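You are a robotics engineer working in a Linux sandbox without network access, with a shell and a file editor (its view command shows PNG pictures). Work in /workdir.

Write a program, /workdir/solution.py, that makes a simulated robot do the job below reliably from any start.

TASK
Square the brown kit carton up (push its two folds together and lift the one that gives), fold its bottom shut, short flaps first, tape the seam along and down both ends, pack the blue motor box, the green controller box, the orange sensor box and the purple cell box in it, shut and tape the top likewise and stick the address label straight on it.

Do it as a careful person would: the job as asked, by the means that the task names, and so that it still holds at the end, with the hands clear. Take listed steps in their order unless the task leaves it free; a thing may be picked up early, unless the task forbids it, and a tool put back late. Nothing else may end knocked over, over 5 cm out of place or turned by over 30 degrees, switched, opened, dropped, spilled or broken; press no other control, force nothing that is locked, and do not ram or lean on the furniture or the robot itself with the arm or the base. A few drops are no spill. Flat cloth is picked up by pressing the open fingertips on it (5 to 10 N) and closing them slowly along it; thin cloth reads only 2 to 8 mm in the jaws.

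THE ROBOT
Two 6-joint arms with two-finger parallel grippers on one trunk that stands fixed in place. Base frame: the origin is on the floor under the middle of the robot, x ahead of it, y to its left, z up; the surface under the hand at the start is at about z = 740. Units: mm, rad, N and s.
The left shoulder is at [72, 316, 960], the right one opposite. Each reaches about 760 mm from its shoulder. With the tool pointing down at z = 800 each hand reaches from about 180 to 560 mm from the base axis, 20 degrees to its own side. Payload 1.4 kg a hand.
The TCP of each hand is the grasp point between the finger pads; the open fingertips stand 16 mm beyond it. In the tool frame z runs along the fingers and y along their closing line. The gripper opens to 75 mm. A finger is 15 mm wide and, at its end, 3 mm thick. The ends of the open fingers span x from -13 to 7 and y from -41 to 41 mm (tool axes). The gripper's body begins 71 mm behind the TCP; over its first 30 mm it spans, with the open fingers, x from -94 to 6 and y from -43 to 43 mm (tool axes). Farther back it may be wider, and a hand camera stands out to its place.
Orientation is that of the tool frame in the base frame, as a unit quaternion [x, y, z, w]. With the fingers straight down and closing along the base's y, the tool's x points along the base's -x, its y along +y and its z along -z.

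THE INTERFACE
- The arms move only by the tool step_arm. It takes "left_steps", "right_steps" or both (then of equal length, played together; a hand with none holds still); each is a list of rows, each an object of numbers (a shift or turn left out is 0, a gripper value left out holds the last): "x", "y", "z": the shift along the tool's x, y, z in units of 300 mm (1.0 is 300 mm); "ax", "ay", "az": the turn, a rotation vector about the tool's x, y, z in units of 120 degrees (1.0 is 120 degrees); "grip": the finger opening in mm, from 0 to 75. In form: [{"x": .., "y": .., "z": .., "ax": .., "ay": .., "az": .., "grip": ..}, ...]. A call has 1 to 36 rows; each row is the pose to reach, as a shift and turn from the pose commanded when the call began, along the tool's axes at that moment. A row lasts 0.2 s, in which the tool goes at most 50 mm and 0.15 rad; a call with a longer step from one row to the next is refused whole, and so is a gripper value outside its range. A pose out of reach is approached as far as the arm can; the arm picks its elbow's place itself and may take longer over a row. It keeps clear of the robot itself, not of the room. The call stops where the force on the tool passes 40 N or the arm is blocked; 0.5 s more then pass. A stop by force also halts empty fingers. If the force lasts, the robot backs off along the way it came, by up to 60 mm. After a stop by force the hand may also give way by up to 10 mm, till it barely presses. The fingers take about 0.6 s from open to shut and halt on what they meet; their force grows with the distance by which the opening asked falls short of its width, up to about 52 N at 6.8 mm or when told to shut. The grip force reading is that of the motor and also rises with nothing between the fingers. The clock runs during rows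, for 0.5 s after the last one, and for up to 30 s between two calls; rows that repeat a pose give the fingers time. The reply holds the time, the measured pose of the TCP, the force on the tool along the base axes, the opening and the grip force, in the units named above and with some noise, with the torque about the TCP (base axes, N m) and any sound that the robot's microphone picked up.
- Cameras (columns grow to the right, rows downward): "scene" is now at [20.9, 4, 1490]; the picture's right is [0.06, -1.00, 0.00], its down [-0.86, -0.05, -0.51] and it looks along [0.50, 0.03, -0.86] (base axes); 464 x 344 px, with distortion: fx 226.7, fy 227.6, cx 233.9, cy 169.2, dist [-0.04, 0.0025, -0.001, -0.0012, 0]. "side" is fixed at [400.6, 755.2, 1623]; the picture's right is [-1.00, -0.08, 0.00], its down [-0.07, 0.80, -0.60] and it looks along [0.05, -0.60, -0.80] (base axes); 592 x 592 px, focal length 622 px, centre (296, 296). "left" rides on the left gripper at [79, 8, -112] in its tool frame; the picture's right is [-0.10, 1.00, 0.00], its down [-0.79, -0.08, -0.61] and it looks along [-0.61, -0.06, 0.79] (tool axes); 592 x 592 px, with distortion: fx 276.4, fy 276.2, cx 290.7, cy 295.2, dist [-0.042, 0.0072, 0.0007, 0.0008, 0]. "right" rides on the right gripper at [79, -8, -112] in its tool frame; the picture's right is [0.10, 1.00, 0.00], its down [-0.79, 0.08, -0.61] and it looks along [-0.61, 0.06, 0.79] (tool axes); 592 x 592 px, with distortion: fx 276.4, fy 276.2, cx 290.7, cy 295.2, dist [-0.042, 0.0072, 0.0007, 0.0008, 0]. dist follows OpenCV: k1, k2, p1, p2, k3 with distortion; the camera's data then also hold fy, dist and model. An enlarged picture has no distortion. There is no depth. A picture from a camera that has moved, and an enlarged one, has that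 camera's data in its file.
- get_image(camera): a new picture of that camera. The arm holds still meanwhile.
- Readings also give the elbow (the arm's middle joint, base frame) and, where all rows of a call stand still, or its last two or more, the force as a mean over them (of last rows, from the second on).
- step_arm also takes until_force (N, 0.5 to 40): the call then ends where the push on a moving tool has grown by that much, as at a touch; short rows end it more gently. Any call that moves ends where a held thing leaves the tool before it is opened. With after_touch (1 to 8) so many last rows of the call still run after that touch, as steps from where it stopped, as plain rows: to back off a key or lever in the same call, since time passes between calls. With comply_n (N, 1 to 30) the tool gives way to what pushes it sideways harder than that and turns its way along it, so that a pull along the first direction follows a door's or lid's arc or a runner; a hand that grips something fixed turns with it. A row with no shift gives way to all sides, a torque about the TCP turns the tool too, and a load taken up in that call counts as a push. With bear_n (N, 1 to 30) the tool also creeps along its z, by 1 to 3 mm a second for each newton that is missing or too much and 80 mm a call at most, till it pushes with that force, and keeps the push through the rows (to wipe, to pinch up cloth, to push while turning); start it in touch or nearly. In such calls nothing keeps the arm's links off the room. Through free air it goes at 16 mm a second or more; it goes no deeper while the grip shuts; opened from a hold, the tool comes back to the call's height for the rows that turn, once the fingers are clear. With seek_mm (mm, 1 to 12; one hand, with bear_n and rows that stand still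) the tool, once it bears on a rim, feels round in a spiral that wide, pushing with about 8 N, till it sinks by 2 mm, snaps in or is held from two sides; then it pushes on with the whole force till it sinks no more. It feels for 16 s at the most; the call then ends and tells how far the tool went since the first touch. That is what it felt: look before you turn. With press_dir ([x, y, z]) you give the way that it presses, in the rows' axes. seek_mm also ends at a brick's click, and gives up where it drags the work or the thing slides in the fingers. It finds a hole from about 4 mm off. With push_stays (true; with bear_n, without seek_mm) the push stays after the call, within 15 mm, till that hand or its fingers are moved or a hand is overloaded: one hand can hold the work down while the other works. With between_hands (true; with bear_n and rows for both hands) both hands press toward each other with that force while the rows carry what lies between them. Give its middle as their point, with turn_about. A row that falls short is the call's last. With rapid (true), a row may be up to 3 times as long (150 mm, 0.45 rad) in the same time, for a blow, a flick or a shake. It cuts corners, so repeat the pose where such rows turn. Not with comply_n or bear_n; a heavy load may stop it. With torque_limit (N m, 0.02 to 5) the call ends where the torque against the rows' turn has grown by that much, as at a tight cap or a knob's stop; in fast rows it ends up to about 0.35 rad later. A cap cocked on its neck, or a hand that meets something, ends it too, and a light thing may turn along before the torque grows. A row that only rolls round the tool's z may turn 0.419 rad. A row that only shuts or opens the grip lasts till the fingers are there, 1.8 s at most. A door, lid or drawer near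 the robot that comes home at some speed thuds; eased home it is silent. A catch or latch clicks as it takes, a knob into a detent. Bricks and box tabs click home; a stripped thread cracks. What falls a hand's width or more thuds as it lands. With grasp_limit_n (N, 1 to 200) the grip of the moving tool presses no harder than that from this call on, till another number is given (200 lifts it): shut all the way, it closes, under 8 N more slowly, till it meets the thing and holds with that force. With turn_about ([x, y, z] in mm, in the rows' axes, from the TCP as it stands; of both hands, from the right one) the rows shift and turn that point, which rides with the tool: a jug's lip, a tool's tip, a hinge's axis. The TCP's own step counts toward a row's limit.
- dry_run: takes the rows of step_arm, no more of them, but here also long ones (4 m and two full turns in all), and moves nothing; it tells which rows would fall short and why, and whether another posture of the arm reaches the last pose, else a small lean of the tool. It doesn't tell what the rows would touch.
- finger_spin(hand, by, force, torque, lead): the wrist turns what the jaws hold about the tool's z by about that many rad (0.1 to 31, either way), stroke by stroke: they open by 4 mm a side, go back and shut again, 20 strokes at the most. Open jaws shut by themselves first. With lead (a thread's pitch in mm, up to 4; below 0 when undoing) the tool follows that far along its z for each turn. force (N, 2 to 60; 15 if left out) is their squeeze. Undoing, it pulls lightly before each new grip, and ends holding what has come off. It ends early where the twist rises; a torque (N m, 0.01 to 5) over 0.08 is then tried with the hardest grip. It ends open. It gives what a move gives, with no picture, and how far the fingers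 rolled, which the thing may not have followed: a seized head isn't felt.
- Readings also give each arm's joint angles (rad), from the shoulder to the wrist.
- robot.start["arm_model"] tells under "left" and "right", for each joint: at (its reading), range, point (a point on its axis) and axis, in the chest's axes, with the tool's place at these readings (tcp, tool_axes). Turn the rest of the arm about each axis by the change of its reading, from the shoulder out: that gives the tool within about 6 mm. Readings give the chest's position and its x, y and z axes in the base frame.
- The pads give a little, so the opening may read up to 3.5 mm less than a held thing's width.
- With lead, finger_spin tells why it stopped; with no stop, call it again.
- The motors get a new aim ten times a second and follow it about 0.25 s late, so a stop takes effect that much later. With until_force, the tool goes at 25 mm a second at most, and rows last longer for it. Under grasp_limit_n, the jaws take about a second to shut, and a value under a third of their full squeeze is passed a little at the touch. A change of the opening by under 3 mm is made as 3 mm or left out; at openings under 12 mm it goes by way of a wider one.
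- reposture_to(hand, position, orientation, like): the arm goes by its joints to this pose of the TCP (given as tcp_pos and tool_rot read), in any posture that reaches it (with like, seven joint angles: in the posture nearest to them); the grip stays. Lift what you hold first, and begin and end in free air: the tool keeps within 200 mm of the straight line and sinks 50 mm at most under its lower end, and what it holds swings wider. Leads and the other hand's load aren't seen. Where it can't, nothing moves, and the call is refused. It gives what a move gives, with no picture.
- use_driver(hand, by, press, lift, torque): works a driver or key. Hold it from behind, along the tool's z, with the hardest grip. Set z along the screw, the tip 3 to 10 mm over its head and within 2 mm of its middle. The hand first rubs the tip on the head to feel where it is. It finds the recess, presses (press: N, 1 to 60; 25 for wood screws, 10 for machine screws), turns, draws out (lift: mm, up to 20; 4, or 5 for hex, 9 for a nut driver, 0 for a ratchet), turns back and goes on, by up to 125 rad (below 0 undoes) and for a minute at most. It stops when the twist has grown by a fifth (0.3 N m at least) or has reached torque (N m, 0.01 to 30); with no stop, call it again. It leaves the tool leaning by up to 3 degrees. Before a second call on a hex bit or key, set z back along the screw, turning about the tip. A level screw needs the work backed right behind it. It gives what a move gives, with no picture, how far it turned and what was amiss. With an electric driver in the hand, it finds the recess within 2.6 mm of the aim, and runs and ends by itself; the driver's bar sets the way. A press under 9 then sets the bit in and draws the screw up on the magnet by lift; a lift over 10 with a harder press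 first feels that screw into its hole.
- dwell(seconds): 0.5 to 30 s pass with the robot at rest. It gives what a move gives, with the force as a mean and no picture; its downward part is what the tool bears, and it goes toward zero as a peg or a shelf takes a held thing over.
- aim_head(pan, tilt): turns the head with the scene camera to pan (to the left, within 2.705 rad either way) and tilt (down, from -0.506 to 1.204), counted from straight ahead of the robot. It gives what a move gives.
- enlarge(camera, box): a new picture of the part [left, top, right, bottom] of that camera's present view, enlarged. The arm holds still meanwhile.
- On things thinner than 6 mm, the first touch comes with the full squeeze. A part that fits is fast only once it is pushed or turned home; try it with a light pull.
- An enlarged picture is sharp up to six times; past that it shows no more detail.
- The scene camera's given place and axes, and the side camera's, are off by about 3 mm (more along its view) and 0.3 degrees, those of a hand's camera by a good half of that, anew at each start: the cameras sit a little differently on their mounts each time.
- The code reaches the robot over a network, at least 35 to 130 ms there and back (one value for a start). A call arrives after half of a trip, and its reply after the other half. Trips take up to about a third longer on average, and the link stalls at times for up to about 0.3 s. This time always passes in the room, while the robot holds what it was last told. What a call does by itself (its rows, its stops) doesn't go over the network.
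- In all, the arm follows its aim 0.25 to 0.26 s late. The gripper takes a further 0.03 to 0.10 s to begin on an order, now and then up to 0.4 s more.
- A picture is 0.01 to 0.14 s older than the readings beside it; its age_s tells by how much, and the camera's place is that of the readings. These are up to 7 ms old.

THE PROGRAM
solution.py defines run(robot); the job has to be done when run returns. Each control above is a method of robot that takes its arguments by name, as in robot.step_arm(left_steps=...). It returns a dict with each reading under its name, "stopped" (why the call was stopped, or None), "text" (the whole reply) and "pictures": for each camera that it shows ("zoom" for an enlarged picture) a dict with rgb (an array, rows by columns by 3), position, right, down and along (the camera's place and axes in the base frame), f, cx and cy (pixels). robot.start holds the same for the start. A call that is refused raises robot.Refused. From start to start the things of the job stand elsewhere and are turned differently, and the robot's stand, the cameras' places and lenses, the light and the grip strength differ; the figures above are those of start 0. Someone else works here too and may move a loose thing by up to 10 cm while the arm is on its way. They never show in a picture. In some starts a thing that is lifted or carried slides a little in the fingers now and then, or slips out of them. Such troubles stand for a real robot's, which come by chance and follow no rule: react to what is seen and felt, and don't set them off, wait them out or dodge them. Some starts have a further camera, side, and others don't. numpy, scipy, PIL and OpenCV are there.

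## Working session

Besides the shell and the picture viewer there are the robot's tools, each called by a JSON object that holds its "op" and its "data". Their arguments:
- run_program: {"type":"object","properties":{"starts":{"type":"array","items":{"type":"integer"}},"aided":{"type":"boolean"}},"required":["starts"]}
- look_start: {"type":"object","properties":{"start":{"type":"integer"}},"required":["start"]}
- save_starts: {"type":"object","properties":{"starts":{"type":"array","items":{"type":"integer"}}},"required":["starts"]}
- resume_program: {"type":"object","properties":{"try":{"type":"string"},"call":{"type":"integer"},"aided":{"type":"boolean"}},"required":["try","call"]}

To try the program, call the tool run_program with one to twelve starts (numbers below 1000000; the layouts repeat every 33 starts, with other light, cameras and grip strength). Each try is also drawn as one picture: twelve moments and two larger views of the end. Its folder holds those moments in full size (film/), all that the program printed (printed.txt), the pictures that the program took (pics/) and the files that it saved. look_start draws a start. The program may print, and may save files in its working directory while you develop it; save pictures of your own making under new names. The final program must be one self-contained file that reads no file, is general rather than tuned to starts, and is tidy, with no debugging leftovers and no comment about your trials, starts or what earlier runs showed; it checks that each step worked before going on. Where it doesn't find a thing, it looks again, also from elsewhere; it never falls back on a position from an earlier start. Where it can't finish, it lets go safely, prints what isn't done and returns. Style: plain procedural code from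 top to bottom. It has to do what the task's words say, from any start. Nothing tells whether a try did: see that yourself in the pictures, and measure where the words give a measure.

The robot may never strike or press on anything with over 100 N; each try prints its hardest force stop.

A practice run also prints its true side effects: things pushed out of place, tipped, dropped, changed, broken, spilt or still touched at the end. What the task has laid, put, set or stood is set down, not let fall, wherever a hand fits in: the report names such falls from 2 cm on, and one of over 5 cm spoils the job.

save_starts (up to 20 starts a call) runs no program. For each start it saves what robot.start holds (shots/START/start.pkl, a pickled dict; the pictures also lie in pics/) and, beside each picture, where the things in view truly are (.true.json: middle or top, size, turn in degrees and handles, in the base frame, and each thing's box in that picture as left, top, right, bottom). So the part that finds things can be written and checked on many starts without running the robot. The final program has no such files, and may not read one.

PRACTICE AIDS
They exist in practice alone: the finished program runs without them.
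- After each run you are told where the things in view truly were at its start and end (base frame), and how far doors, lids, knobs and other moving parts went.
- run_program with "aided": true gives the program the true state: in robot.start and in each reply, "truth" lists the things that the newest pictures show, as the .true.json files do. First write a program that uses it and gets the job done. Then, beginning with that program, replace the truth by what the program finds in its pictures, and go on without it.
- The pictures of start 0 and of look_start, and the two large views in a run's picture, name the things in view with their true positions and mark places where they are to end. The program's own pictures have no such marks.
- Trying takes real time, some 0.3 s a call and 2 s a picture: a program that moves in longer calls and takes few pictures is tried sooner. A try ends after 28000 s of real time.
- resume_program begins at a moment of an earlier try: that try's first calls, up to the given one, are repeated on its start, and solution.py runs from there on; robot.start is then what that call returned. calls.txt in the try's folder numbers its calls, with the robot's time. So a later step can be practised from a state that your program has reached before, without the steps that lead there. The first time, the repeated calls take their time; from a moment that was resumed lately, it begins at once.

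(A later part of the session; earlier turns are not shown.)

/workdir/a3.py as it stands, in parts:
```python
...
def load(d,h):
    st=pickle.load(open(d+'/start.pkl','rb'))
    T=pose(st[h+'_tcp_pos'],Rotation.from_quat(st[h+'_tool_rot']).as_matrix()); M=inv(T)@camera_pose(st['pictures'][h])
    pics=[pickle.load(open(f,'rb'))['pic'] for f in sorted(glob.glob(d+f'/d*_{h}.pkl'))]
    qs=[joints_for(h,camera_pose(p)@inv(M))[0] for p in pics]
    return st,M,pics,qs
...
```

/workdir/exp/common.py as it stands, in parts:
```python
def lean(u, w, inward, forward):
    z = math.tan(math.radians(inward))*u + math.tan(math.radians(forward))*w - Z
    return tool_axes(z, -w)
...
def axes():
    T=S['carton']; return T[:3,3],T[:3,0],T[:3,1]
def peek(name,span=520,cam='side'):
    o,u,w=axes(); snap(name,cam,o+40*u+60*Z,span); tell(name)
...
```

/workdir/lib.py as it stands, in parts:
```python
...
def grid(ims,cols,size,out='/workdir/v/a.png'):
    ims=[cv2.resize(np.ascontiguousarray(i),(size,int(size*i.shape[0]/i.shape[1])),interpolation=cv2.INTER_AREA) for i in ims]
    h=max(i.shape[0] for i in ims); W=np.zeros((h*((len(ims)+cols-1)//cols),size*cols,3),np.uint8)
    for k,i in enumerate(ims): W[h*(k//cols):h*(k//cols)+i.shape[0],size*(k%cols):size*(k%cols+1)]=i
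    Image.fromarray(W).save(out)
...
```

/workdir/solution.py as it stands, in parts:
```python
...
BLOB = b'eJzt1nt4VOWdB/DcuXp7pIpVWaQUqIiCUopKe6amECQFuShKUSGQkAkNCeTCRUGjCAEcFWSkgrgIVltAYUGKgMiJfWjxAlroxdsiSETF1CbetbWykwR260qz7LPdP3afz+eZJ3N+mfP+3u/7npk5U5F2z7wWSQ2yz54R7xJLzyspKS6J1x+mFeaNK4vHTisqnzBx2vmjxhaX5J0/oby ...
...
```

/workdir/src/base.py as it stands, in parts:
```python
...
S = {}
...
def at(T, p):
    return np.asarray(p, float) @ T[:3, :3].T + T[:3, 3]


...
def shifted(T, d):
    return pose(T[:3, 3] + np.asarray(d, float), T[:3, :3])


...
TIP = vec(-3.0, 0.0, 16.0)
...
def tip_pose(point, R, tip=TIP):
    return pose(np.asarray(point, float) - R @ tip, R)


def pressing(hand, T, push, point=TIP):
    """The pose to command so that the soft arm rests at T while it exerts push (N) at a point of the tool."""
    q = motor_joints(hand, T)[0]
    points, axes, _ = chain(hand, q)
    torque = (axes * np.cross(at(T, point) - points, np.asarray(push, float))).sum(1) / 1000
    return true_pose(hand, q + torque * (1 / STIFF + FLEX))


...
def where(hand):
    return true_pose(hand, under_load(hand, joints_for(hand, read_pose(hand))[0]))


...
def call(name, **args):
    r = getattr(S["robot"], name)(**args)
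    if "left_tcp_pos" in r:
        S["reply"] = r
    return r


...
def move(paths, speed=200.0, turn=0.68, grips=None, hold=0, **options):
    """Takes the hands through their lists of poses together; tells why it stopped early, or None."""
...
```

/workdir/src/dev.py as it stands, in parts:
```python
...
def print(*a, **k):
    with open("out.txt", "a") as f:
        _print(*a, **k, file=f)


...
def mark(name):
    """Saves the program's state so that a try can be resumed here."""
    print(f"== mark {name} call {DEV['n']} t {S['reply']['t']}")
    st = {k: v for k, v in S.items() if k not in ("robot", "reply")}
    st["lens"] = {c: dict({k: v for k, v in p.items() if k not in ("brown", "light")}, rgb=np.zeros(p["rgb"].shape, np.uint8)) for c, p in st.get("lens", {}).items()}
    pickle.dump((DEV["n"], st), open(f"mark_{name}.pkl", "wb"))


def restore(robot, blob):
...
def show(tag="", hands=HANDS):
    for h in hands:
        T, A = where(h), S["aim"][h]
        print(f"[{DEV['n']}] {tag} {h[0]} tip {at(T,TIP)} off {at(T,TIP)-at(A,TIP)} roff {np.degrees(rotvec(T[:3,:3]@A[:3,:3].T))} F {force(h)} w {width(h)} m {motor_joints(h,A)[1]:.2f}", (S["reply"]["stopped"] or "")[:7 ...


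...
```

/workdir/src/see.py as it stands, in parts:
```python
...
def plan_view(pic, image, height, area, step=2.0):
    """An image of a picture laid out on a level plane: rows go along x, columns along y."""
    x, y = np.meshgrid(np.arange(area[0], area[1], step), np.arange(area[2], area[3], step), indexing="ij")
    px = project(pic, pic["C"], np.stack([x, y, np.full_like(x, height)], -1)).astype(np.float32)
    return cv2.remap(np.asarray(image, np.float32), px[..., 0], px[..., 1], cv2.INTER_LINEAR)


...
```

```bash
cd /workdir && cat src/dev.py exp/common.py mk.py sheet.py lib.py; cat exp/e7.py; ls exp runs
```

```text
# ---------------------------------------------------------------- development only
import pickle, os, json, copy, time
np.set_printoptions(precision=1, suppress=True, linewidth=170)
_call = call
_print = print


def print(*a, **k):
    with open("out.txt", "a") as f:
        _print(*a, **k, file=f)


DEV = {"n": 0, "t0": time.time()}


def call(name, **args):
    r = _call(name, **args)
    DEV["n"] += 1
    DEV["truth"] = r.get("truth", DEV.get("truth"))
    with open("log.txt", "a") as f:
        a = {k: (len(v) if k.endswith("steps") else v) for k, v in args.items()}
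        keep = [l for l in r["text"].split("\n") if not l.startswith(("chest", "head", "left_elbow", "right_elbow"))]
        f.write(f"#{DEV['n']} {name} {a} real {time.time()-DEV['t0']:.1f} stopped={r.get('stopped')} | " + " | ".join(keep) + "\n")
    return r


_move = move


def move(*a, **k):
    out = _move(*a, **k)
    with open("rec.jsonl", "a") as f:
        r = S["reply"]
        f.write(json.dumps({"n": DEV["n"], "t": r["t"], "stop": out, "truth": r.get("truth"), **{h: {"aim": S["aim"][h].tolist(), "T": where(h).tolist(), "F": r[h + "_wrist_force"], "M": r[h + "_torque"], "w": width(h)} for h in HANDS}}) + "\n")
    return out


def mark(name):
    """Saves the program's state so that a try can be resumed here."""
    print(f"== mark {name} call {DEV['n']} t {S['reply']['t']}")
    st = {k: v for k, v in S.items() if k not in ("robot", "reply")}
    st["lens"] = {c: dict({k: v for k, v in p.items() if k not in ("brown", "light")}, rgb=np.zeros(p["rgb"].shape, np.uint8)) for c, p in st.get("lens", {}).items()}
    pickle.dump((DEV["n"], st), open(f"mark_{name}.pkl", "wb"))


def restore(robot, blob):
    import base64, zlib
    n, st = pickle.loads(zlib.decompress(base64.b64decode(blob)))
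    S.update(st)
    S["robot"] = robot
    S["reply"] = robot.start
    DEV["n"] = n


def show(tag="", hands=HANDS):
    for h in hands:
        T, A = where(h), S["aim"][h]
        print(f"[{DEV['n']}] {tag} {h[0]} tip {at(T,TIP)} off {at(T,TIP)-at(A,TIP)} roff {np.degrees(rotvec(T[:3,:3]@A[:3,:3].T))} F {force(h)} w {width(h)} m {motor_joints(h,A)[1]:.2f}", (S["reply"]["stopped"] or "")[:70])


def snap(name, camera="side", centre=None, span=None):
    """Debug picture: the whole view, or an enlargement round a point (span in mm)."""
    from PIL import Image
    if centre is None:
        r = call("get_image", camera=camera)
        p = r["pictures"][camera]
    else:
        c = S.setdefault("devcams", {}).get(camera)
        if c is None or camera in HANDS:
            c = call("get_image", camera=camera)["pictures"][camera]
            c = S["devcams"][camera] = dict({k: v for k, v in c.items() if k != "rgb"}, shape=c["rgb"].shape)
        d = np.asarray(centre, float) - c["position"]
        z = d @ c["along"]
        u, v, half = c["cx"] + c["f"] * (d @ c["right"]) / z, c["cy"] + c["f"] * (d @ c["down"]) / z, c["f"] * span / z / 2
        H, W = c["shape"][:2]
        hv = half * H / W
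        r = call("enlarge", camera=camera, box=[int(max(0, u - half)), int(max(0, v - hv)), int(min(W, u + half)), int(min(H, v + hv))])
        p = r["pictures"]["zoom"]
    Image.fromarray(np.asarray(p["rgb"], np.uint8)).save(f"s{DEV['n']:04d}_{name}.png")
    return p


def truth(name=None):
    T = {t["name"].replace("brown kit ", ""): t for t in DEV.get("truth") or []}
    return T if name is None else T.get(name)


def tell(tag=""):
    T = truth()
    out = []
    for n, t in T.items():
        if "now" in t:
            if abs(t["now"]) > 0.95: out.append(f"{''.join(w[0] for w in n.split()[1:])}={t['now']:.1f}")
    c = T.get("carton")
    print(f"[{DEV['n']}] {tag} carton", c and (c["centre"], c["yaw"], c["tilt"]), " ".join(sorted(out)))


def note(name, thing):
    pickle.dump((thing, {k: v for k, v in S.items() if k != "robot"}, DEV.get("truth")), open(f"n{DEV['n']:04d}_{name}.pkl", "wb"))


def start_no():
    return int(os.getcwd().split("start")[-1].split("_")[0])
def lean(u, w, inward, forward):
    z = math.tan(math.radians(inward))*u + math.tan(math.radians(forward))*w - Z
    return tool_axes(z, -w)
def frame():
    t=truth('carton'); a=math.radians(t['yaw']); u=vec(math.cos(a),math.sin(a),0)
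    return vec(*t['centre'][:2],TABLE),u,np.cross(Z,u)
def ang():
    t=truth('carton right wall') or truth('carton left wall')
    return t['now'] if t else 180-truth('carton back wall')['now']
def tipsnap(name,h,half=50,cy=262):
    from PIL import Image
    r=call('enlarge',camera=h,box=[290-half,cy-half,290+half,cy+half])
    Image.fromarray(np.asarray(r['pictures']['zoom']['rgb'],np.uint8)).save(f"s{DEV['n']:04d}_{name}{h[0]}.png")
def axes():
    T=S['carton']; return T[:3,3],T[:3,0],T[:3,1]
def peek(name,span=520,cam='side'):
    o,u,w=axes(); snap(name,cam,o+40*u+60*Z,span); tell(name)
def state(tag=''):
    call('enlarge',camera='side',box=[100,100,500,500]) if False else None
    tell(tag)
def look_from(hand,eye,target,tiltdeg=25):
    best=None
    for roll in range(0,360,10):
        R=tool_axes(target-eye,rot(Z,roll)@X+0.3*Z*math.sin(math.radians(roll)))@rot(Y,tiltdeg); T=pose(eye-R@vec(79,0,-112),R)
        m=min(motor_joints(hand,T)[1],0.4); low=at(T,[[0,41,16],[0,-41,16],[-94,0,-90]])[:,2].min()
        sc=m+min(low-830,0)*0.01
        if best is None or sc>best[0]: best=(sc,T)
    return best
def savepic(name,p):
    from PIL import Image
    Image.fromarray(np.asarray(p['rgb'],np.uint8)).save(f"s{DEV['n']:04d}_{name}.png"); pickle.dump(p,open(f"p{DEV['n']:04d}_{name}.pkl",'wb'))
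#!/usr/bin/env python3
"""mk.py exp.py [try mark]: builds solution.py from src parts + an experiment; with a mark, embeds the saved state as BLOB."""
import sys, glob, base64, zlib, pickle, os
parts = [p for p in open('/workdir/src/ORDER').read().split()]
txt = ''.join(open('/workdir/src/' + p).read() for p in parts)
txt += open('/workdir/src/dev.py').read() + '\n' + open('/workdir/exp/common.py').read()
if len(sys.argv) > 2:
    d = glob.glob(f'/workdir/runs/{sys.argv[2]}*')[0]
    f = glob.glob(d + f'/**/mark_{sys.argv[3]}.pkl', recursive=True)[0]
    raw = open(f, 'rb').read()
    print('resume', os.path.basename(d), 'call', pickle.loads(raw)[0])
    txt += f'\nBLOB = {base64.b64encode(zlib.compress(raw))!r}\n'
else:
    txt += '\nBLOB = None\n'
txt += '\n' + open(sys.argv[1]).read()
compile(txt, 'solution.py', 'exec')
open('/workdir/solution.py', 'w').write(txt)
#!/usr/bin/env python3
"""sheet.py run [pattern] [cols] [size] [from] [to]: contact sheet of the snaps of a run -> v/a.png"""
import sys, glob, os
from PIL import Image, ImageDraw
d = glob.glob(f'/workdir/runs/{sys.argv[1]}*')[0]
pat = sys.argv[2] if len(sys.argv) > 2 else '*'
cols = int(sys.argv[3]) if len(sys.argv) > 3 else 4
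size = int(sys.argv[4]) if len(sys.argv) > 4 else 400
fs = sorted(set(f for p in pat.split(',') for f in glob.glob(d + f'/**/s[0-9][0-9][0-9][0-9]_{p}.png', recursive=True)))
if len(sys.argv) > 5: fs = fs[int(sys.argv[5]):int(sys.argv[6])]
ims = [Image.open(f).convert('RGB') for f in fs]
h = max(int(size * i.height / i.width) for i in ims)
cols = min(cols, len(ims))
W = Image.new('RGB', (cols * size, h * ((len(ims) + cols - 1) // cols)))
for k, (f, im) in enumerate(zip(fs, ims)):
    im = im.resize((size, int(size * im.height / im.width)), Image.LANCZOS)
    D = ImageDraw.Draw(im); t = os.path.basename(f)[1:-4]; D.rectangle([0, 0, 6 * len(t) + 4, 12], fill='black'); D.text((2, 0), t, fill='yellow')
    W.paste(im, (size * (k % cols), h * (k // cols)))
W.save('/workdir/v/a.png'); print(len(ims), W.size)
import glob,pickle,os,sys,json
from PIL import Image
for p in open('/workdir/src/ORDER').read().split(): exec(compile(open('/workdir/src/'+p).read(),p,'exec'))
np.set_printoptions(precision=1, suppress=True, linewidth=170)
def grid(ims,cols,size,out='/workdir/v/a.png'):
    ims=[cv2.resize(np.ascontiguousarray(i),(size,int(size*i.shape[0]/i.shape[1])),interpolation=cv2.INTER_AREA) for i in ims]
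    h=max(i.shape[0] for i in ims); W=np.zeros((h*((len(ims)+cols-1)//cols),size*cols,3),np.uint8)
    for k,i in enumerate(ims): W[h*(k//cols):h*(k//cols)+i.shape[0],size*(k%cols):size*(k%cols+1)]=i
    Image.fromarray(W).save(out)
def tr(start,name):
    for t in start['truth']:
        if t['name'].replace('brown kit ','')==name: return t
def peek(name,span=520):
    o,u,w=axes(); snap(name,'side',o+40*u+60*Z,span); tell(name)
def run(robot):
    restore(robot,BLOB)
    o,u,w=axes()
    tl,tr,hr=35,35,8
    L=tip_pose(o-118*u, lean(u,w,tl,0)); R=tip_pose(o+268*u+hr*Z, lean(u,w,-tr,0))
    travel({'left':shifted(L,25*Z),'right':shifted(R,25*Z)})
    move({'left':shifted(L,-5*Z),'right':R},speed=60); settle({'right':R},0.8); show('set')
    bias=(S['aim']['right'][:3,3]-R[:3,3])*Z
    L=tip_pose(at(where('left'),TIP),L[:3,:3])
    move({'left':pressing('left',L,-20*Z),'right':pressing('right',shifted(R,-14*u+bias),-3*u)},speed=70)
    R=tip_pose(at(where('right'),TIP),R[:3,:3]); show('touch')
    for f,up in ((30,0),(32,10),(32,18),(30,26)):
        st=move({'left':pressing('left',L,0.5*f*u-22*Z),'right':pressing('right',shifted(R,up*Z),-f*u)},speed=90); show(f'push{f} {up}')
        if up: peek(f'up{up}')
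        if up and ang()>6: break
    if ang()<5: return
    mark('gave')
    B=at(R,TIP)-150*u-5*Z
    def arc(th,f):
        a=math.radians(th); C=B+150*(math.cos(a)*u+math.sin(a)*Z)
        return pressing('right',tip_pose(C,R[:3,:3]),f*unit(at(L,TIP)-C))
    for th,f in ((12,14),(25,10),(45,7),(70,6),(92,5)):
        move({'left':pressing('left',L,0.5*f*u-14*Z),'right':arc(th,f)},speed=90); show(f'arc{th}'); peek(f'arc{th}')
    mark('ninety')
    move({'right':shifted(where('right'),60*u+20*Z)},speed=80); peek('free')
    mark('end')
exp:
c1.py
c2.py
common.py
e1.py
e2.py
e2b.py
e3.py
e4.py
e5.py
e6.py
e7.py
e8.py
g1.py

runs:
003_start0
004_start0
005_start0
006_start12
007_start12
008_start111
008_start12
008_start45
008_start78
009_start12
009_start45
010_start45
011_start45
012_start45
013_start45
014_start34
014_start45
014_start70
015_start34
015_start45
016_start45
017_start45
018_start45
019_start45
020_start45
```

```bash
cd /workdir && ./sheet.py 020 '*' 3 520 && cat exp/g1.py exp/e6.py && ls runs/020_start45 && python3 -c "
import pickle
a=pickle.load(open('v/all.pkl','rb'))
print(type(a), len(a))
t=a[12] if not isinstance(a,dict) else a[12]
for x in (t if isinstance(t,list) else t.values()): print(x)
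"
```

```text
6 (1560, 1040)
def run(robot):
    restore(robot,BLOB)
    g=vec(560,-295,769)
    savepic('scene',picture('scene',vec(476,-295,769)+CORNERS*(170,70,30)))
    for k,eye in enumerate([(540,-295,1000),(420,-295,1000),(560,-120,940),(560,-440,980),(400,-120,930),(640,-200,960),(300,-420,960)]):
        eye=vec(*eye); tg=g if eye[0]>500 else vec(480,-295,769)
        sc,T=look_from('right',eye,tg); print(k,sc)
        if sc<0.03: continue
        travel({'right':T},hold=2,grips={'right':0})
        savepic(f'g{k}',picture('right',tg+CORNERS*((75,60,25) if eye[0]>500 else (150,60,25))))
    print(truth('red tape gun'))
def drag(goal):
    T=S['carton']; pts={'left':vec(-70,-30,8),'right':vec(110,-30,12)}
    def P(h,T): return tip_pose(at(T,pts[h]),lean(T[:3,0],T[:3,1],10*SIDE[h],0))
    travel({h:shifted(P(h,T),30*Z) for h in HANDS},grips={h:0 for h in HANDS})
    way={h:unit(P(h,goal)[:3,3]-P(h,T)[:3,3]) for h in HANDS}
    move({h:[shifted(P(h,T),-3*Z),pressing(h,P(h,T),-6*Z)]+[pressing(h,P(h,blend(T,goal,t)),-6*Z+3*way[h]) for t in (0.05,0.5,1)] for h in HANDS},speed=90); show('dragged')
    print([at(where(h),TIP)-at(P(h,goal),TIP) for h in HANDS])
    move({h:[where(h),shifted(where(h),40*Z)] for h in HANDS}); travel(PARK)
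def run(robot):
    restore(robot,BLOB)
    drag(on_table([440,125,-90]))
    S['carton']=find_flat_carton()[0]; print(table_numbers(S['carton'])); tell()
    mark('slid')
    o,u,w=axes()
    for tl,tr,hr in [(35,35,6.5),(35,35,4.5),(35,35,8.5)]:
        L=tip_pose(o-120*u, lean(u,w,tl,0)); R=tip_pose(o+268*u+hr*Z, lean(u,w,-tr,0))
        travel({'left':shifted(L,25*Z),'right':shifted(R,25*Z)})
        move({'left':shifted(L,-5*Z),'right':R},speed=60); settle({'right':R},0.8)
        print('variant',tl,tr,hr); show('set')
        bias=S['aim']['right'][:3,3]-R[:3,3]
        L=shifted(L,9*u);R=shifted(R,-7*u+bias*Z)
        for f,up in ((3,0),(15,0),(28,0),(33,8)):
            st=move({'left':pressing('left',L,f*u-4*Z),'right':pressing('right',shifted(R,up*Z),-f*u)},speed=70); show(f'push{f} {up}')
            if (at(where('right'),TIP)-at(where('left'),TIP))@u<350: tipsnap('lost','right'); tell(); return
            if f>20: tipsnap(f'p{f}','right'); tell()
            if f==28: tipsnap(f'p{f}','left')
            if st or ang()>8: break
        if ang()>8: break
        move({'left':[L,shifted(L,-10*u+10*Z)],'right':[R,shifted(R,10*u+10*Z)]},speed=100)
    mark('end')
calls.txt
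film
film.png
log.txt
out.txt
p0030_scene.pkl
p0032_g0.pkl
p0035_g1.pkl
p0037_g3.pkl
p0039_g4.pkl
p0041_g6.pkl
pics
printed.txt
rec.jsonl
s0030_scene.png
s0032_g0.png
s0035_g1.png
s0037_g3.png
s0039_g4.png
s0041_g6.png
solution.py
<class 'dict'> 33
{'name': 'brown kit carton', 'centre': [479.0, 34.0, 742.0], 'size': [220.0, 101.0, 4.0], 'yaw': -90.0, 'tilt': 0, 'foot_top_z': [740.0, 743.0], 'box': [12, 314, 119, 354]}
{'name': 'blue motor box', 'centre': [431.0, 501.0, 762.0], 'size': [50.0, 75.0, 28.0], 'yaw': -42.0, 'tilt': 0, 'foot_top_z': [748.0, 776.0], 'box': [269, 301, 329, 354]}
{'name': 'brown kit carton inside', 'top': [435.0, 34.0, 818.0], 'size': [208.0, 138.0], 'yaw': -90.0}
{'name': 'green controller box', 'centre': [499.0, 429.0, 759.0], 'size': [54.0, 85.0, 22.0], 'yaw': -49.0, 'tilt': 0, 'foot_top_z': [748.0, 770.0], 'box': [227, 331, 287, 379]}
{'name': 'orange sensor box', 'centre': [354.0, 425.0, 760.0], 'size': [45.0, 60.0, 24.0], 'yaw': -51.0, 'tilt': 0, 'foot_top_z': [748.0, 772.0], 'box': [220, 260, 270, 313]}
{'name': 'purple cell box', 'centre': [424.0, 353.0, 759.0], 'size': [40.0, 62.0, 22.0], 'yaw': -40.0, 'tilt': 0, 'foot_top_z': [748.0, 770.0], 'box': [222, 316, 229, 333]}
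{'name': 'address label', 'centre': [529.0, -450.0, 815.0], 'size': [76.0, 114.0, 0.0], 'yaw': -90.0, 'tilt': 0, 'foot_top_z': [814.0, 816.0]}
{'name': 'red tape gun', 'centre': [476.0, -295.0, 769.0], 'size': [307.0, 125.0, 58.0], 'yaw': 0.0, 'tilt': 0, 'foot_top_z': [740.0, 798.0], 'handles': [[382.0, -312.0, 769.0]]}
{'name': 'order board', 'centre': [425.0, 425.0, 744.0], 'size': [200.0, 210.0, 8.0], 'yaw': -45.0, 'tilt': 0, 'foot_top_z': [740.0, 748.0], 'box': [166, 234, 343, 360]}
{'name': 'label feeder', 'centre': [555.0, -450.0, 777.0], 'size': [120.0, 118.0, 75.0], 'yaw': -90.0, 'tilt': 0, 'foot_top_z': [740.0, 815.0]}
{'name': 'brown kit carton right bottom flap', 'centre': [394.0, -151.0, 744.0], 'handles': [[364.0, -127.0, 744.0]], 'moves': 'turns', 'axis': [0.0, 1.0, -0.03], 'pivot': [432.0, -151.0, 744.0], 'now': -0.0, 'shut_open': [90.0, 0.0]}
{'name': 'brown kit carton back bottom flap', 'centre': [390.0, -116.0, 751.0], 'handles': [[361.0, -151.0, 751.0]], 'moves': 'turns', 'axis': [0.0, -1.0, 0.0], 'pivot': [428.0, -116.0, 751.0], 'now': 0.0, 'shut_open': [90.0, 0.0], 'box': [-15, 283, 14, 317]}
{'name': 'brown kit carton right wall', 'centre': [479.0, -151.0, 744.0], 'moves': 'turns', 'axis': [-1.0, 0.0, 0.0], 'pivot': [479.0, -76.0, 743.0], 'now': 2.0, 'shut_open': [90.0, 0.0]}
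{'name': 'brown kit carton back wall', 'centre': [479.0, -116.0, 751.0], 'moves': 'turns', 'axis': [-1.0, 0.0, 0.0], 'pivot': [479.0, -226.0, 749.0], 'now': 178.0, 'shut_open': [90.0, 0.0], 'box': [-15, 316, 48, 355]}
{'name': 'brown kit carton back top flap', 'centre': [568.0, -116.0, 751.0], 'handles': [[598.0, -116.0, 751.0]], 'moves': 'turns', 'axis': [0.0, 1.0, 0.0], 'pivot': [530.0, -116.0, 751.0], 'now': 0.0, 'shut_open': [90.0, 0.0], 'box': [-15, 352, 67, 378]}
```

View /workdir/v/a.png

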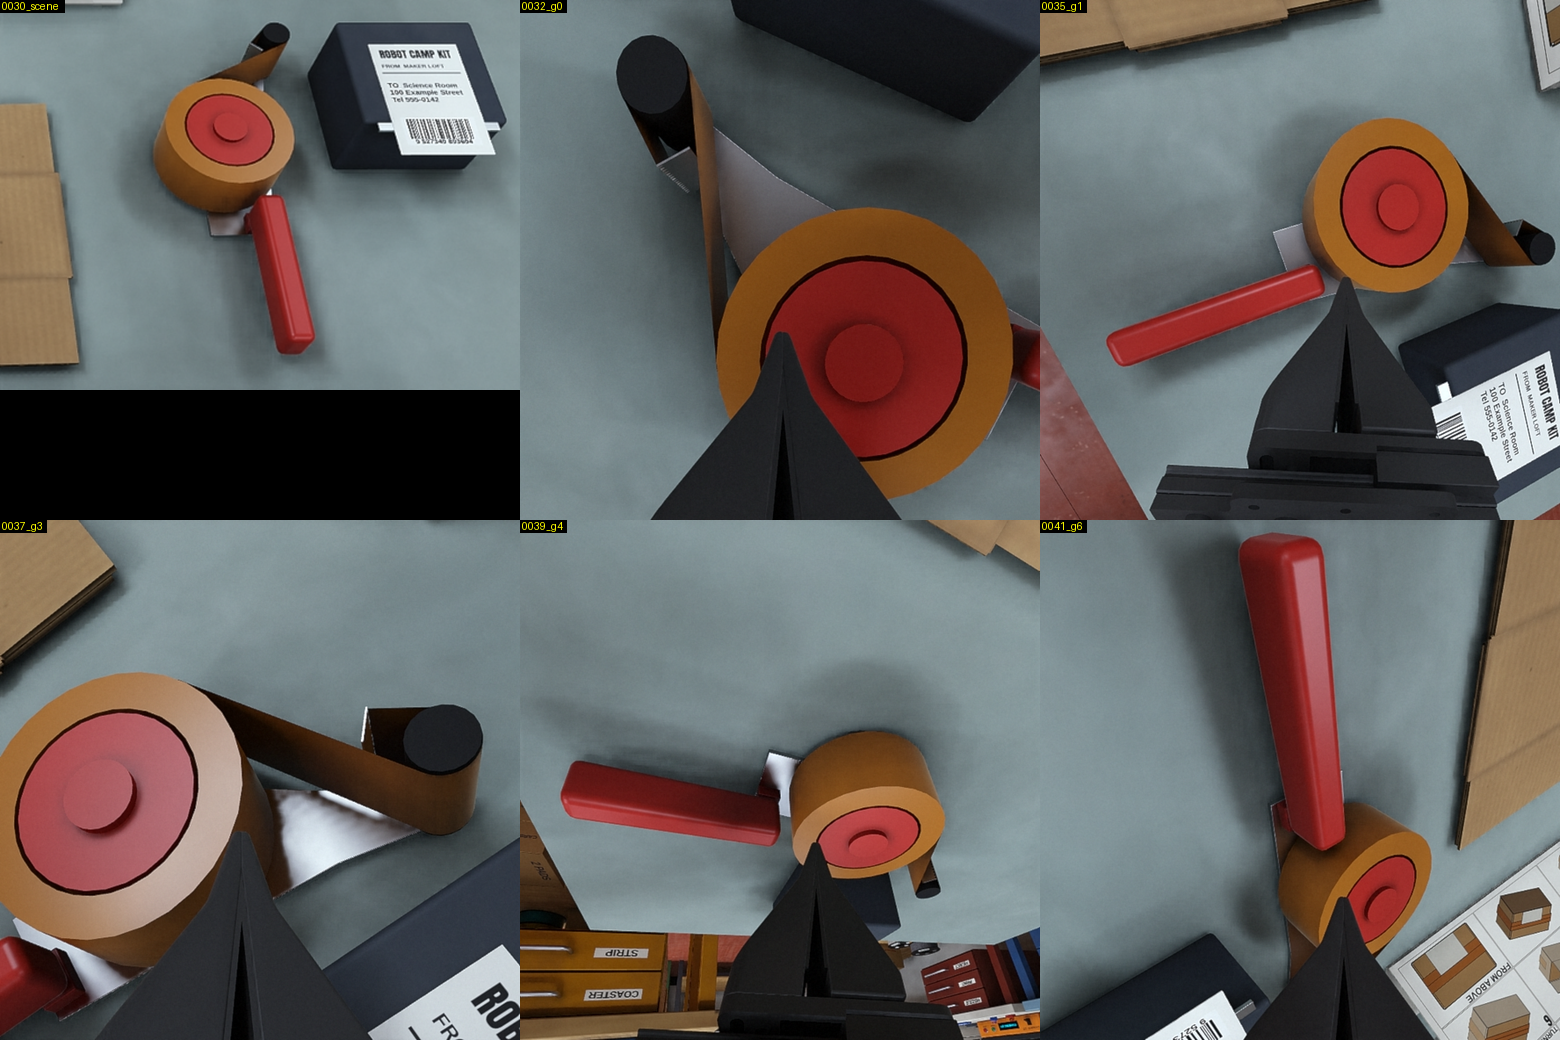

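View /workdir/start0/pics/000_side.png

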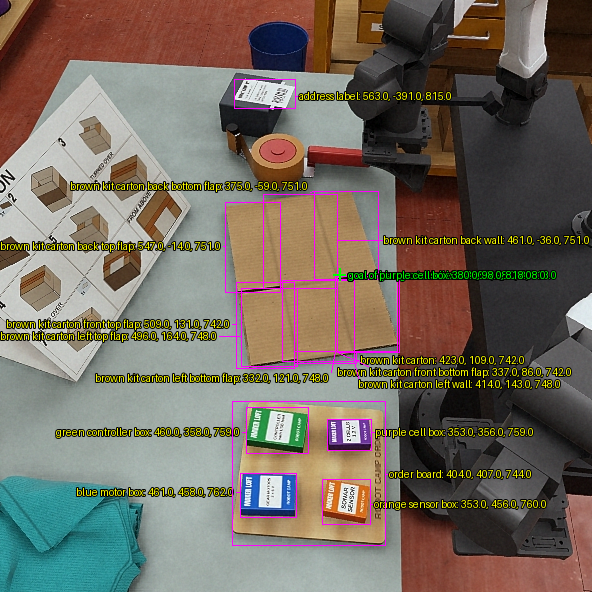

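```bash
cd /workdir && cat runs/020_start45/out.txt; cat > a10.py <<'E'
exec(open('lib.py').read())
P={f.split('_')[-1][:-4]:pickle.load(open(f,'rb')) for f in glob.glob('runs/020_start45/p0*.pkl')}
ims=[]
for n,h in (('g0',794),('g0',742),('g3',794),('g3',742)):
    p=P[n]; a=(520,660,-360,-220); st=0.2
    v=plan_view(p,p['rgb'],h,a,st); v=np.clip((v/255)**0.6*255,0,255).astype(np.uint8)
    for x in range(a[0],a[1],10):
        cv2.line(v,(0,int((x-a[0])/st)),(700,int((x-a[0])/st)),(255,255,0) if x%50==0 else (90,200,200),1); cv2.putText(v,str(x),(2,int((x-a[0])/st)+10),0,0.4,(255,255,0))
    for y in range(a[2],a[3],10):
        cv2.line(v,(int((y-a[2])/st),0),(int((y-a[2])/st),700),(255,255,0) if y%50==0 else (90,200,200),1); cv2.putText(v,str(y),(int((y-a[2])/st),22),0,0.4,(255,255,0))
    ims.append(v); print(n,p['C'][:3,3])
grid(ims,2,700)
E
python3 a10.py
```

```text
0 0.4
1 0.4
2 0.028346223834886164
3 0.2529090419983941
4 0.4
5 -0.23267780129460514
6 0.4
{'name': 'red tape gun', 'centre': [476.0, -295.0, 769.0], 'size': [307.0, 125.0, 58.0], 'yaw': 0.0, 'tilt': 0, 'foot_top_z': [740.0, 798.0], 'handles': [[382.0, -312.0, 769.0]]}
g0 [ 544.  -294.6 1000.1]
g0 [ 544.  -294.6 1000.1]
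g3 [ 552.5 -431.5  989. ]
g3 [ 552.5 -431.5  989. ]
```

View /workdir/v/a.png

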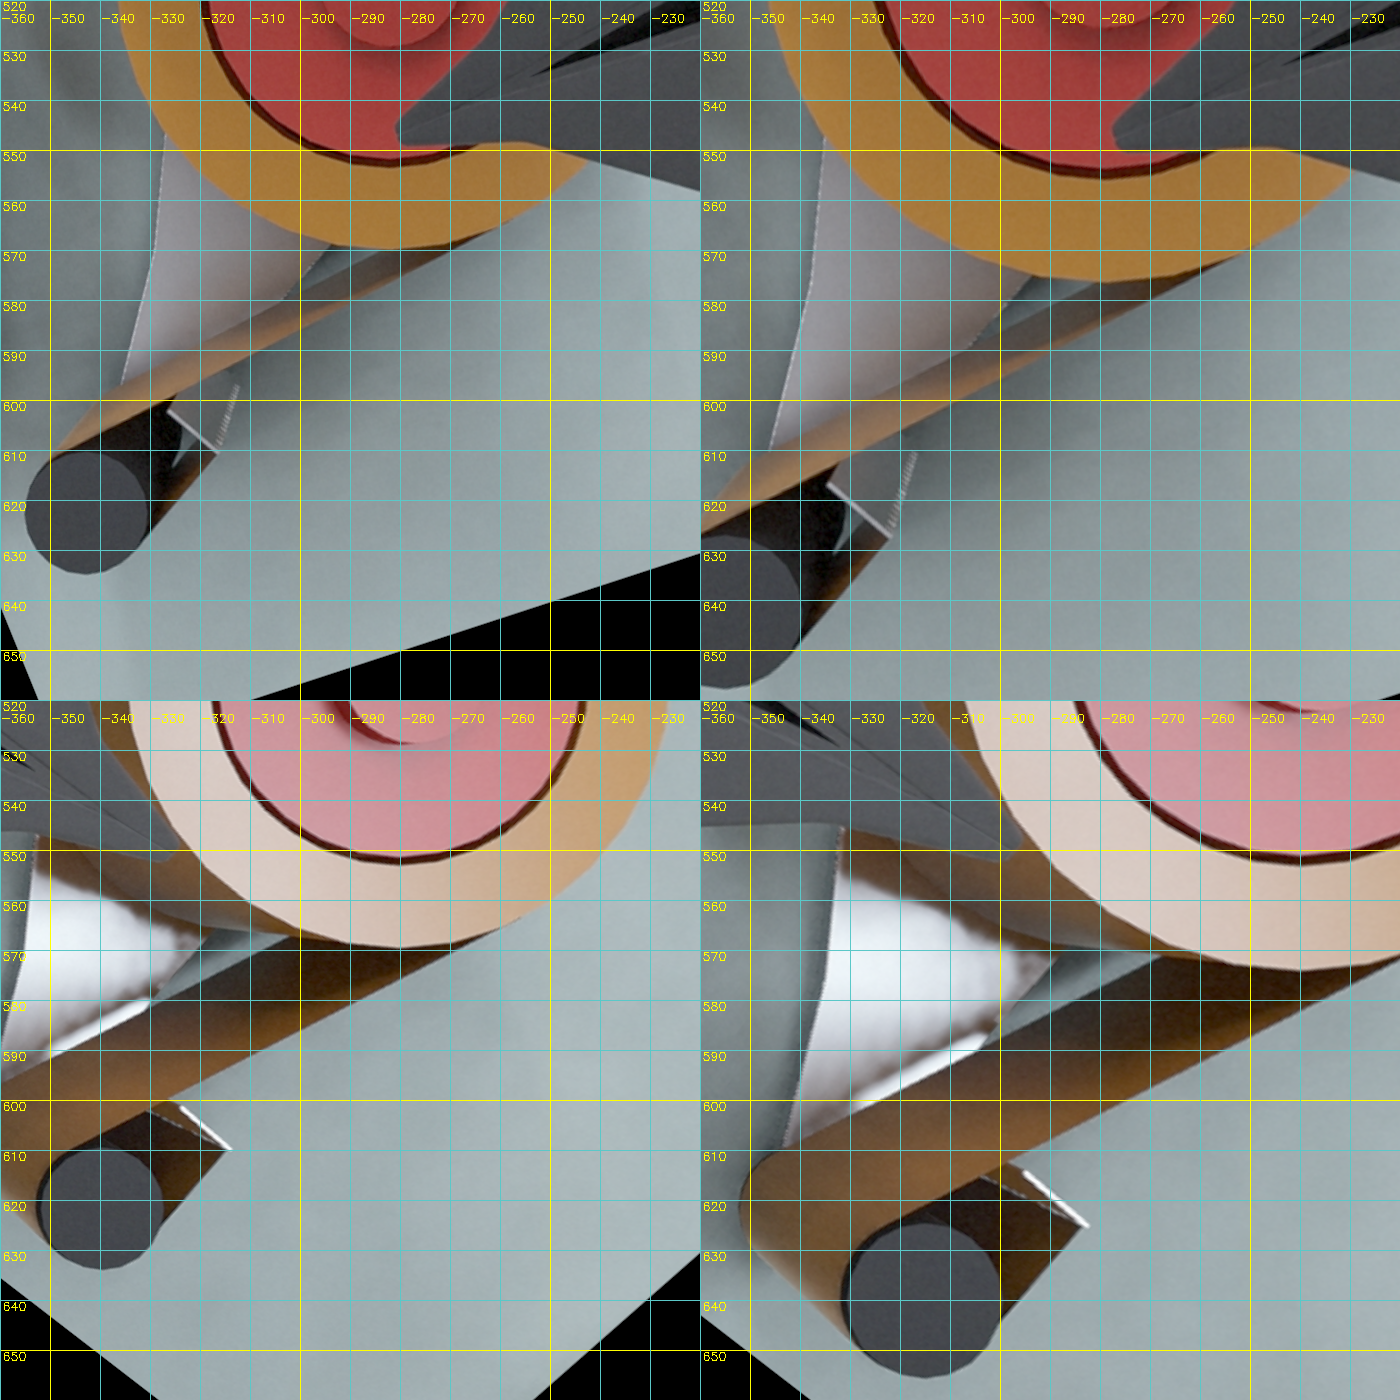

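```bash
cd /workdir && cat runs/018_start45/out.txt | tail -22; cat > exp/e9.py <<'E'
def run(robot):
    restore(robot,BLOB)
    S['carton']=shifted(S['carton'],18*Y)
    o,u,w=axes()
    L=tip_pose(at(where('left'),TIP),lean(u,w,35,0)); RR=lean(u,w,-35,0)
    C0=at(where('right'),TIP); B=C0-150*Z+2.6*u
    print('A',at(L,TIP),'C',C0)
    def P(th):
        a=math.radians(th); return B+150*(math.cos(a)*u+math.sin(a)*Z)
    def arc(th,F): return pressing('right',tip_pose(P(th),RR),F)
    move({'left':pressing('left',L,3*u-10*Z),'right':[arc(98,-4.5*u-4*Z),arc(98,-3*u-14*Z)]},speed=70); show('down'); peek('down')
    Lw=where('left')
    move({'left':[Lw,shifted(Lw,-40*u+15*Z),shifted(Lw,-150*u+150*Z)]},speed=150); show('alone'); peek('alone')
    mark('alone')
    for th in (115,130,145):
        move({'right':arc(th,-2*u-12*Z)},speed=70); show(f'arc{th}',['right']); peek(f'arc{th}')
    move({'right':[arc(145,0*Z)]+[shifted(arc(t,0*Z),6*Z) for t in (130,115,100,90)]+[shifted(arc(90,0*Z),40*Z)]},speed=80); peek('free')
    call('dwell',seconds=5); peek('later')
    mark('end')
E
./mk.py exp/e9.py 018_start45 ninety
```

```text
[36] push32 10 l tip [437.6 245.7 741.8] off [36.7 44.5 40.3] roff [ 4.1 -5.6  4.1] F [ 1.6 19.5 22.7] w 0.0 m 0.89 
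[36] push32 10 r tip [ 438.4 -121.9  762.9] off [  29.4 -109.2  -66.2] roff [-23.7  -3.6  -7.4] F [  0.5 -27.1   1.4] w 0.0 m 0.47 
[38] up10 carton ([434.0, 135.0, 742.0], -89.0, 0) bw=171.4 lw=8.6 rw=8.6
== mark gave call 38 t 44.4
[39] arc12 l tip [436.7 246.6 742. ] off [20.  21.  31.1] roff [ 0.8 -2.8  2.5] F [-3.6 10.5 15.7] w 0.0 m 0.88 
[39] arc12 r tip [ 440.  -117.9  775.7] off [  5.8 -42.9 -21.1] roff [-7.7 -0.4 -2.5] F [ 0.2 -9.1 -0.3] w 0.0 m 0.62 
[40] arc12 carton ([434.0, 135.0, 742.0], -89.0, 0) bw=168.1 lw=11.9 rw=11.9
[41] arc25 l tip [436.7 246.6 742.4] off [19.  12.7 34.4] roff [-0.8 -2.6  2.4] F [ 3.   9.4 15.1] w 0.0 m 0.88 
[41] arc25 r tip [ 442.1 -113.8  802.1] off [  4.5 -32.1 -15.8] roff [-5.8 -0.5 -2. ] F [ 2.7 -8.2  0.3] w 0.0 m 0.60 
[42] arc25 carton ([435.0, 135.0, 750.0], -89.0, 4) bw=168.2 lw=11.8 rw=11.8
[43] arc45 l tip [436.8 247.1 742.1] off [18.4  7.  36.2] roff [-2.  -2.3  2.4] F [ 1.6  7.9 16.6] w 0.0 m 0.88 
[43] arc45 r tip [ 444.  -106.6  836.9] off [  4.7 -40.9 -15.4] roff [-6.9  0.1 -2.3] F [ -5.2 -10.    1.5] w 0.0 m 0.54 
[44] arc45 carton ([436.0, 137.0, 760.0], -88.0, 10) bw=168.0 lw=12.0 rw=12.0
[45] arc70 l tip [436.6 247.2 742.1] off [18.   5.  36.8] roff [-2.5 -2.2  2.4] F [ 1.3  6.5 15.5] w 0.0 m 0.88 
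[45] arc70 r tip [442.  -36.8 880.3] off [  3.5 -19.2  -0.9] roff [-3.2 -0.1 -1.6] F [-0.4 -2.7  1.8] w 0.0 m 0.42 
[46] arc70 carton ([436.0, 134.0, 742.0], -88.0, 0) bw=115.2 lw=64.8 rw=64.8
[47] arc92 l tip [436.4 247.3 742. ] off [17.6  3.  37.4] roff [-2.9 -2.2  2.3] F [ 1.1  6.1 15. ] w 0.0 m 0.88 
[47] arc92 r tip [439.5  29.6 897.4] off [ 2.4 -3.8 11.1] roff [ 0.6 -0.5 -0.6] F [-3.8 -3.9  0.9] w 0.0 m 0.31 
[48] arc92 carton ([436.0, 134.0, 743.0], -88.0, 1) bw=88.9 lw=91.1 rw=91.1
== mark ninety call 48 t 52.9
[50] free carton ([435.0, 133.0, 742.0], -88.0, 0) bw=147.0 lw=33.0 rw=33.0
== mark end call 50 t 54.9
resume 018_start45 call 48
```

{"op": "resume_program", "data": {"try": "018_start45", "call": 48, "aided": true}}

```text
start 45: the program ran to its end; ended at 74 s after 14 calls; force stops 0; side effects: none; picture: runs/021_start45/film.png
truly, at the start (base frame, mm): brown kit carton middle [479.0, 34.0, 742.0], turned -90.0 degrees; blue motor box middle [431.0, 501.0, 762.0], turned -42.0 degrees; brown kit carton inside top [435.0, 34.0, 818.0], turned -90.0 degrees; green controller box middle [499.0, 429.0, 759.0], turned -49.0 degrees; orange sensor box middle [354.0, 425.0, 760.0], turned -51.0 degrees; purple cell box middle [424.0, 353.0, 759.0], turned -40.0 degrees; address label middle [529.0, -450.0, 815.0], turned -90.0 degrees; red tape gun middle [476.0, -295.0, 769.0], turned 0.0 degrees; label feeder middle [555.0, -450.0, 777.0], turned -90.0 degrees; brown kit carton right bottom flap middle [394.0, -151.0, 744.0], turned to -0.0 degrees (shut 90.0, open 0.0); order board middle [425.0, 425.0, 744.0], turned -45.0 degrees; brown kit carton back bottom flap middle [390.0, -116.0, 751.0], turned to 0.0 degrees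 (shut 90.0, open 0.0); brown kit carton right wall middle [479.0, -151.0, 744.0], turned to 2.0 degrees (shut 90.0, open 0.0); brown kit carton back wall middle [479.0, -116.0, 751.0], turned to 178.0 degrees (shut 90.0, open 0.0); brown kit carton back top flap middle [568.0, -116.0, 751.0], turned to 0.0 degrees (shut 90.0, open 0.0)
truly, at the end (base frame, mm): brown kit carton middle [445.0, 144.0, 742.0], turned -88.0 degrees; blue motor box middle [431.0, 501.0, 762.0], turned -42.0 degrees; green controller box middle [499.0, 429.0, 759.0], turned -49.0 degrees; orange sensor box middle [354.0, 425.0, 760.0], turned -51.0 degrees; purple cell box middle [424.0, 353.0, 759.0], turned -40.0 degrees; address label middle [529.0, -450.0, 815.0], turned -90.0 degrees; brown kit carton right wall middle [448.0, 29.0, 819.0], turned to 87.2 degrees (shut 90.0, open 0.0); brown kit carton back wall middle [445.0, 137.0, 895.0], turned to 92.8 degrees (shut 90.0, open 0.0); brown kit carton right bottom flap middle [363.0, 26.0, 818.0], turned to -0.0 degrees (shut 90.0, open 0.0); brown kit carton back bottom flap middle [356.0, 134.0, 895.0], turned to 0.0 degrees (shut 90.0, open 0.0); brown kit carton right top flap middle [533.0, 31.0, 818.0], turned to -0.0 degrees (shut 90.0, open 0.0); order board middle [425.0, 425.0, 744.0], turned -45.0 degrees; brown kit carton back top flap middle [534.0, 139.0, 895.0], turned to 0.0 degrees (shut 90.0, open 0.0); brown kit carton left wall middle [442.0, 252.0, 819.0], turned to 87.2 degrees (shut 90.0, open 0.0); brown kit carton left bottom flap middle [357.0, 250.0, 819.0], turned to 0.0 degrees (shut 90.0, open 0.0); brown kit carton left top flap middle [526.0, 254.0, 819.0], turned to 1.2 degrees (shut 90.0, open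 0.0)
truly, parts that move: brown kit carton right bottom flap turns from 90 (shut) to 0 (open) degrees: -0 at the start, -0 to -0 on the way, -0 at the end; brown kit carton back bottom flap turns from 90 (shut) to 0 (open) degrees: 0 at the start, 0 to 0 on the way, 0 at the end; brown kit carton right wall turns from 90 (shut) to 0 (open) degrees: 2 at the start, 2 to 135 on the way, 87.2 at the end; brown kit carton back wall turns from 90 (shut) to 0 (open) degrees: 178 at the start, 45 to 178 on the way, 92.8 at the end; brown kit carton back top flap turns from 90 (shut) to 0 (open) degrees: 0 at the start, 0 to 0 on the way, 0 at the end; brown kit carton left wall turns from 90 (shut) to 0 (open) degrees: 91.1 at the start, 87.2 to 135 on the way, 87.2 at the end; brown kit carton left bottom flap turns from 90 (shut) to 0 (open) degrees: -0 at the start, -0 to -0 on the way, 0 at the end; brown kit carton left top flap turns from 90 (shut) to 0 (open) degrees: 0 at the start, 0 to 4.2 on the way, 1.2 at the end
```

```bash
cd /workdir && cat runs/021_start45/out.txt; ./sheet.py 021 '*' 4 380
```

```text
A [436.5 247.4 742.1] C [439.5  29.6 897.4]
[49] down l tip [436.2 247.7 742.3] off [12.3 -1.1 25.7] roff [-1.8 -1.8  2. ] F [-1.   3.3  8.7] w 0.0 m 0.85 
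[49] down r tip [440.1  55.5 897.9] off [13.8 29.3 71.2] roff [11.1 -4.   0.3] F [ 2.2  0.2 12.3] w 0.0 m 0.27 
[50] down carton ([436.0, 133.0, 743.0], -88.0, 1) bw=79.1 ltf=4.2 lw=100.9 rw=100.9
[51] alone l tip [434.1 395.8 892.3] off [ 2.2 -1.8 -0. ] roff [-0.1 -0.2 -0.2] F [-4.8 -3.9  0.1] w 0.0 m 0.05 
[51] alone r tip [439.9  56.9 897.8] off [13.7 30.6 71.1] roff [11.3 -4.1  0.4] F [-0.8 -1.1 11.4] w 0.0 m 0.27 
[52] alone carton ([436.0, 133.0, 742.0], -88.0, 0) bw=79.2 ltf=1.3 lw=100.8 rw=100.8
== mark alone call 52 t 58.0
[53] arc115 r tip [428.5 107.4 877.4] off [ 3.2 40.8 60.2] roff [12.1 -2.5  1.7] F [-4.2  0.5  8.7] w 0.0 m 0.18 
[54] arc115 carton ([436.0, 133.0, 742.0], -88.0, 0) bw=57.5 ltf=1.3 lw=122.5 rw=122.5
[55] arc130 r tip [429.6 109.  858.5] off [ 7.5 12.4 66.7] roff [ 8.5 -0.8  0.3] F [ 0.3 -5.1 12.7] w 0.0 m 0.11 
[56] arc130 carton ([438.0, 107.0, 742.0], -88.0, 0) bw=45.0 lw=135.0 rw=135.0
[57] arc145 r tip [436.5 143.4 859.7] off [ 17.8  23.5 100.4] roff [11.7 -2.9 -0. ] F [-5.7 -9.4 17.6] w 0.0 m 0.05 
[58] arc145 carton ([444.0, 140.0, 742.0], -88.0, 0) bw=45.0 lw=135.0 rw=135.0
[60] free carton ([445.0, 144.0, 742.0], -88.0, 0) bw=92.8 ltf=1.2 lw=87.2 rw=87.2
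[62] later carton ([445.0, 144.0, 742.0], -88.0, 0) bw=92.8 ltf=1.2 lw=87.2 rw=87.2
== mark end call 62 t 73.8
7 (1520, 760)
```

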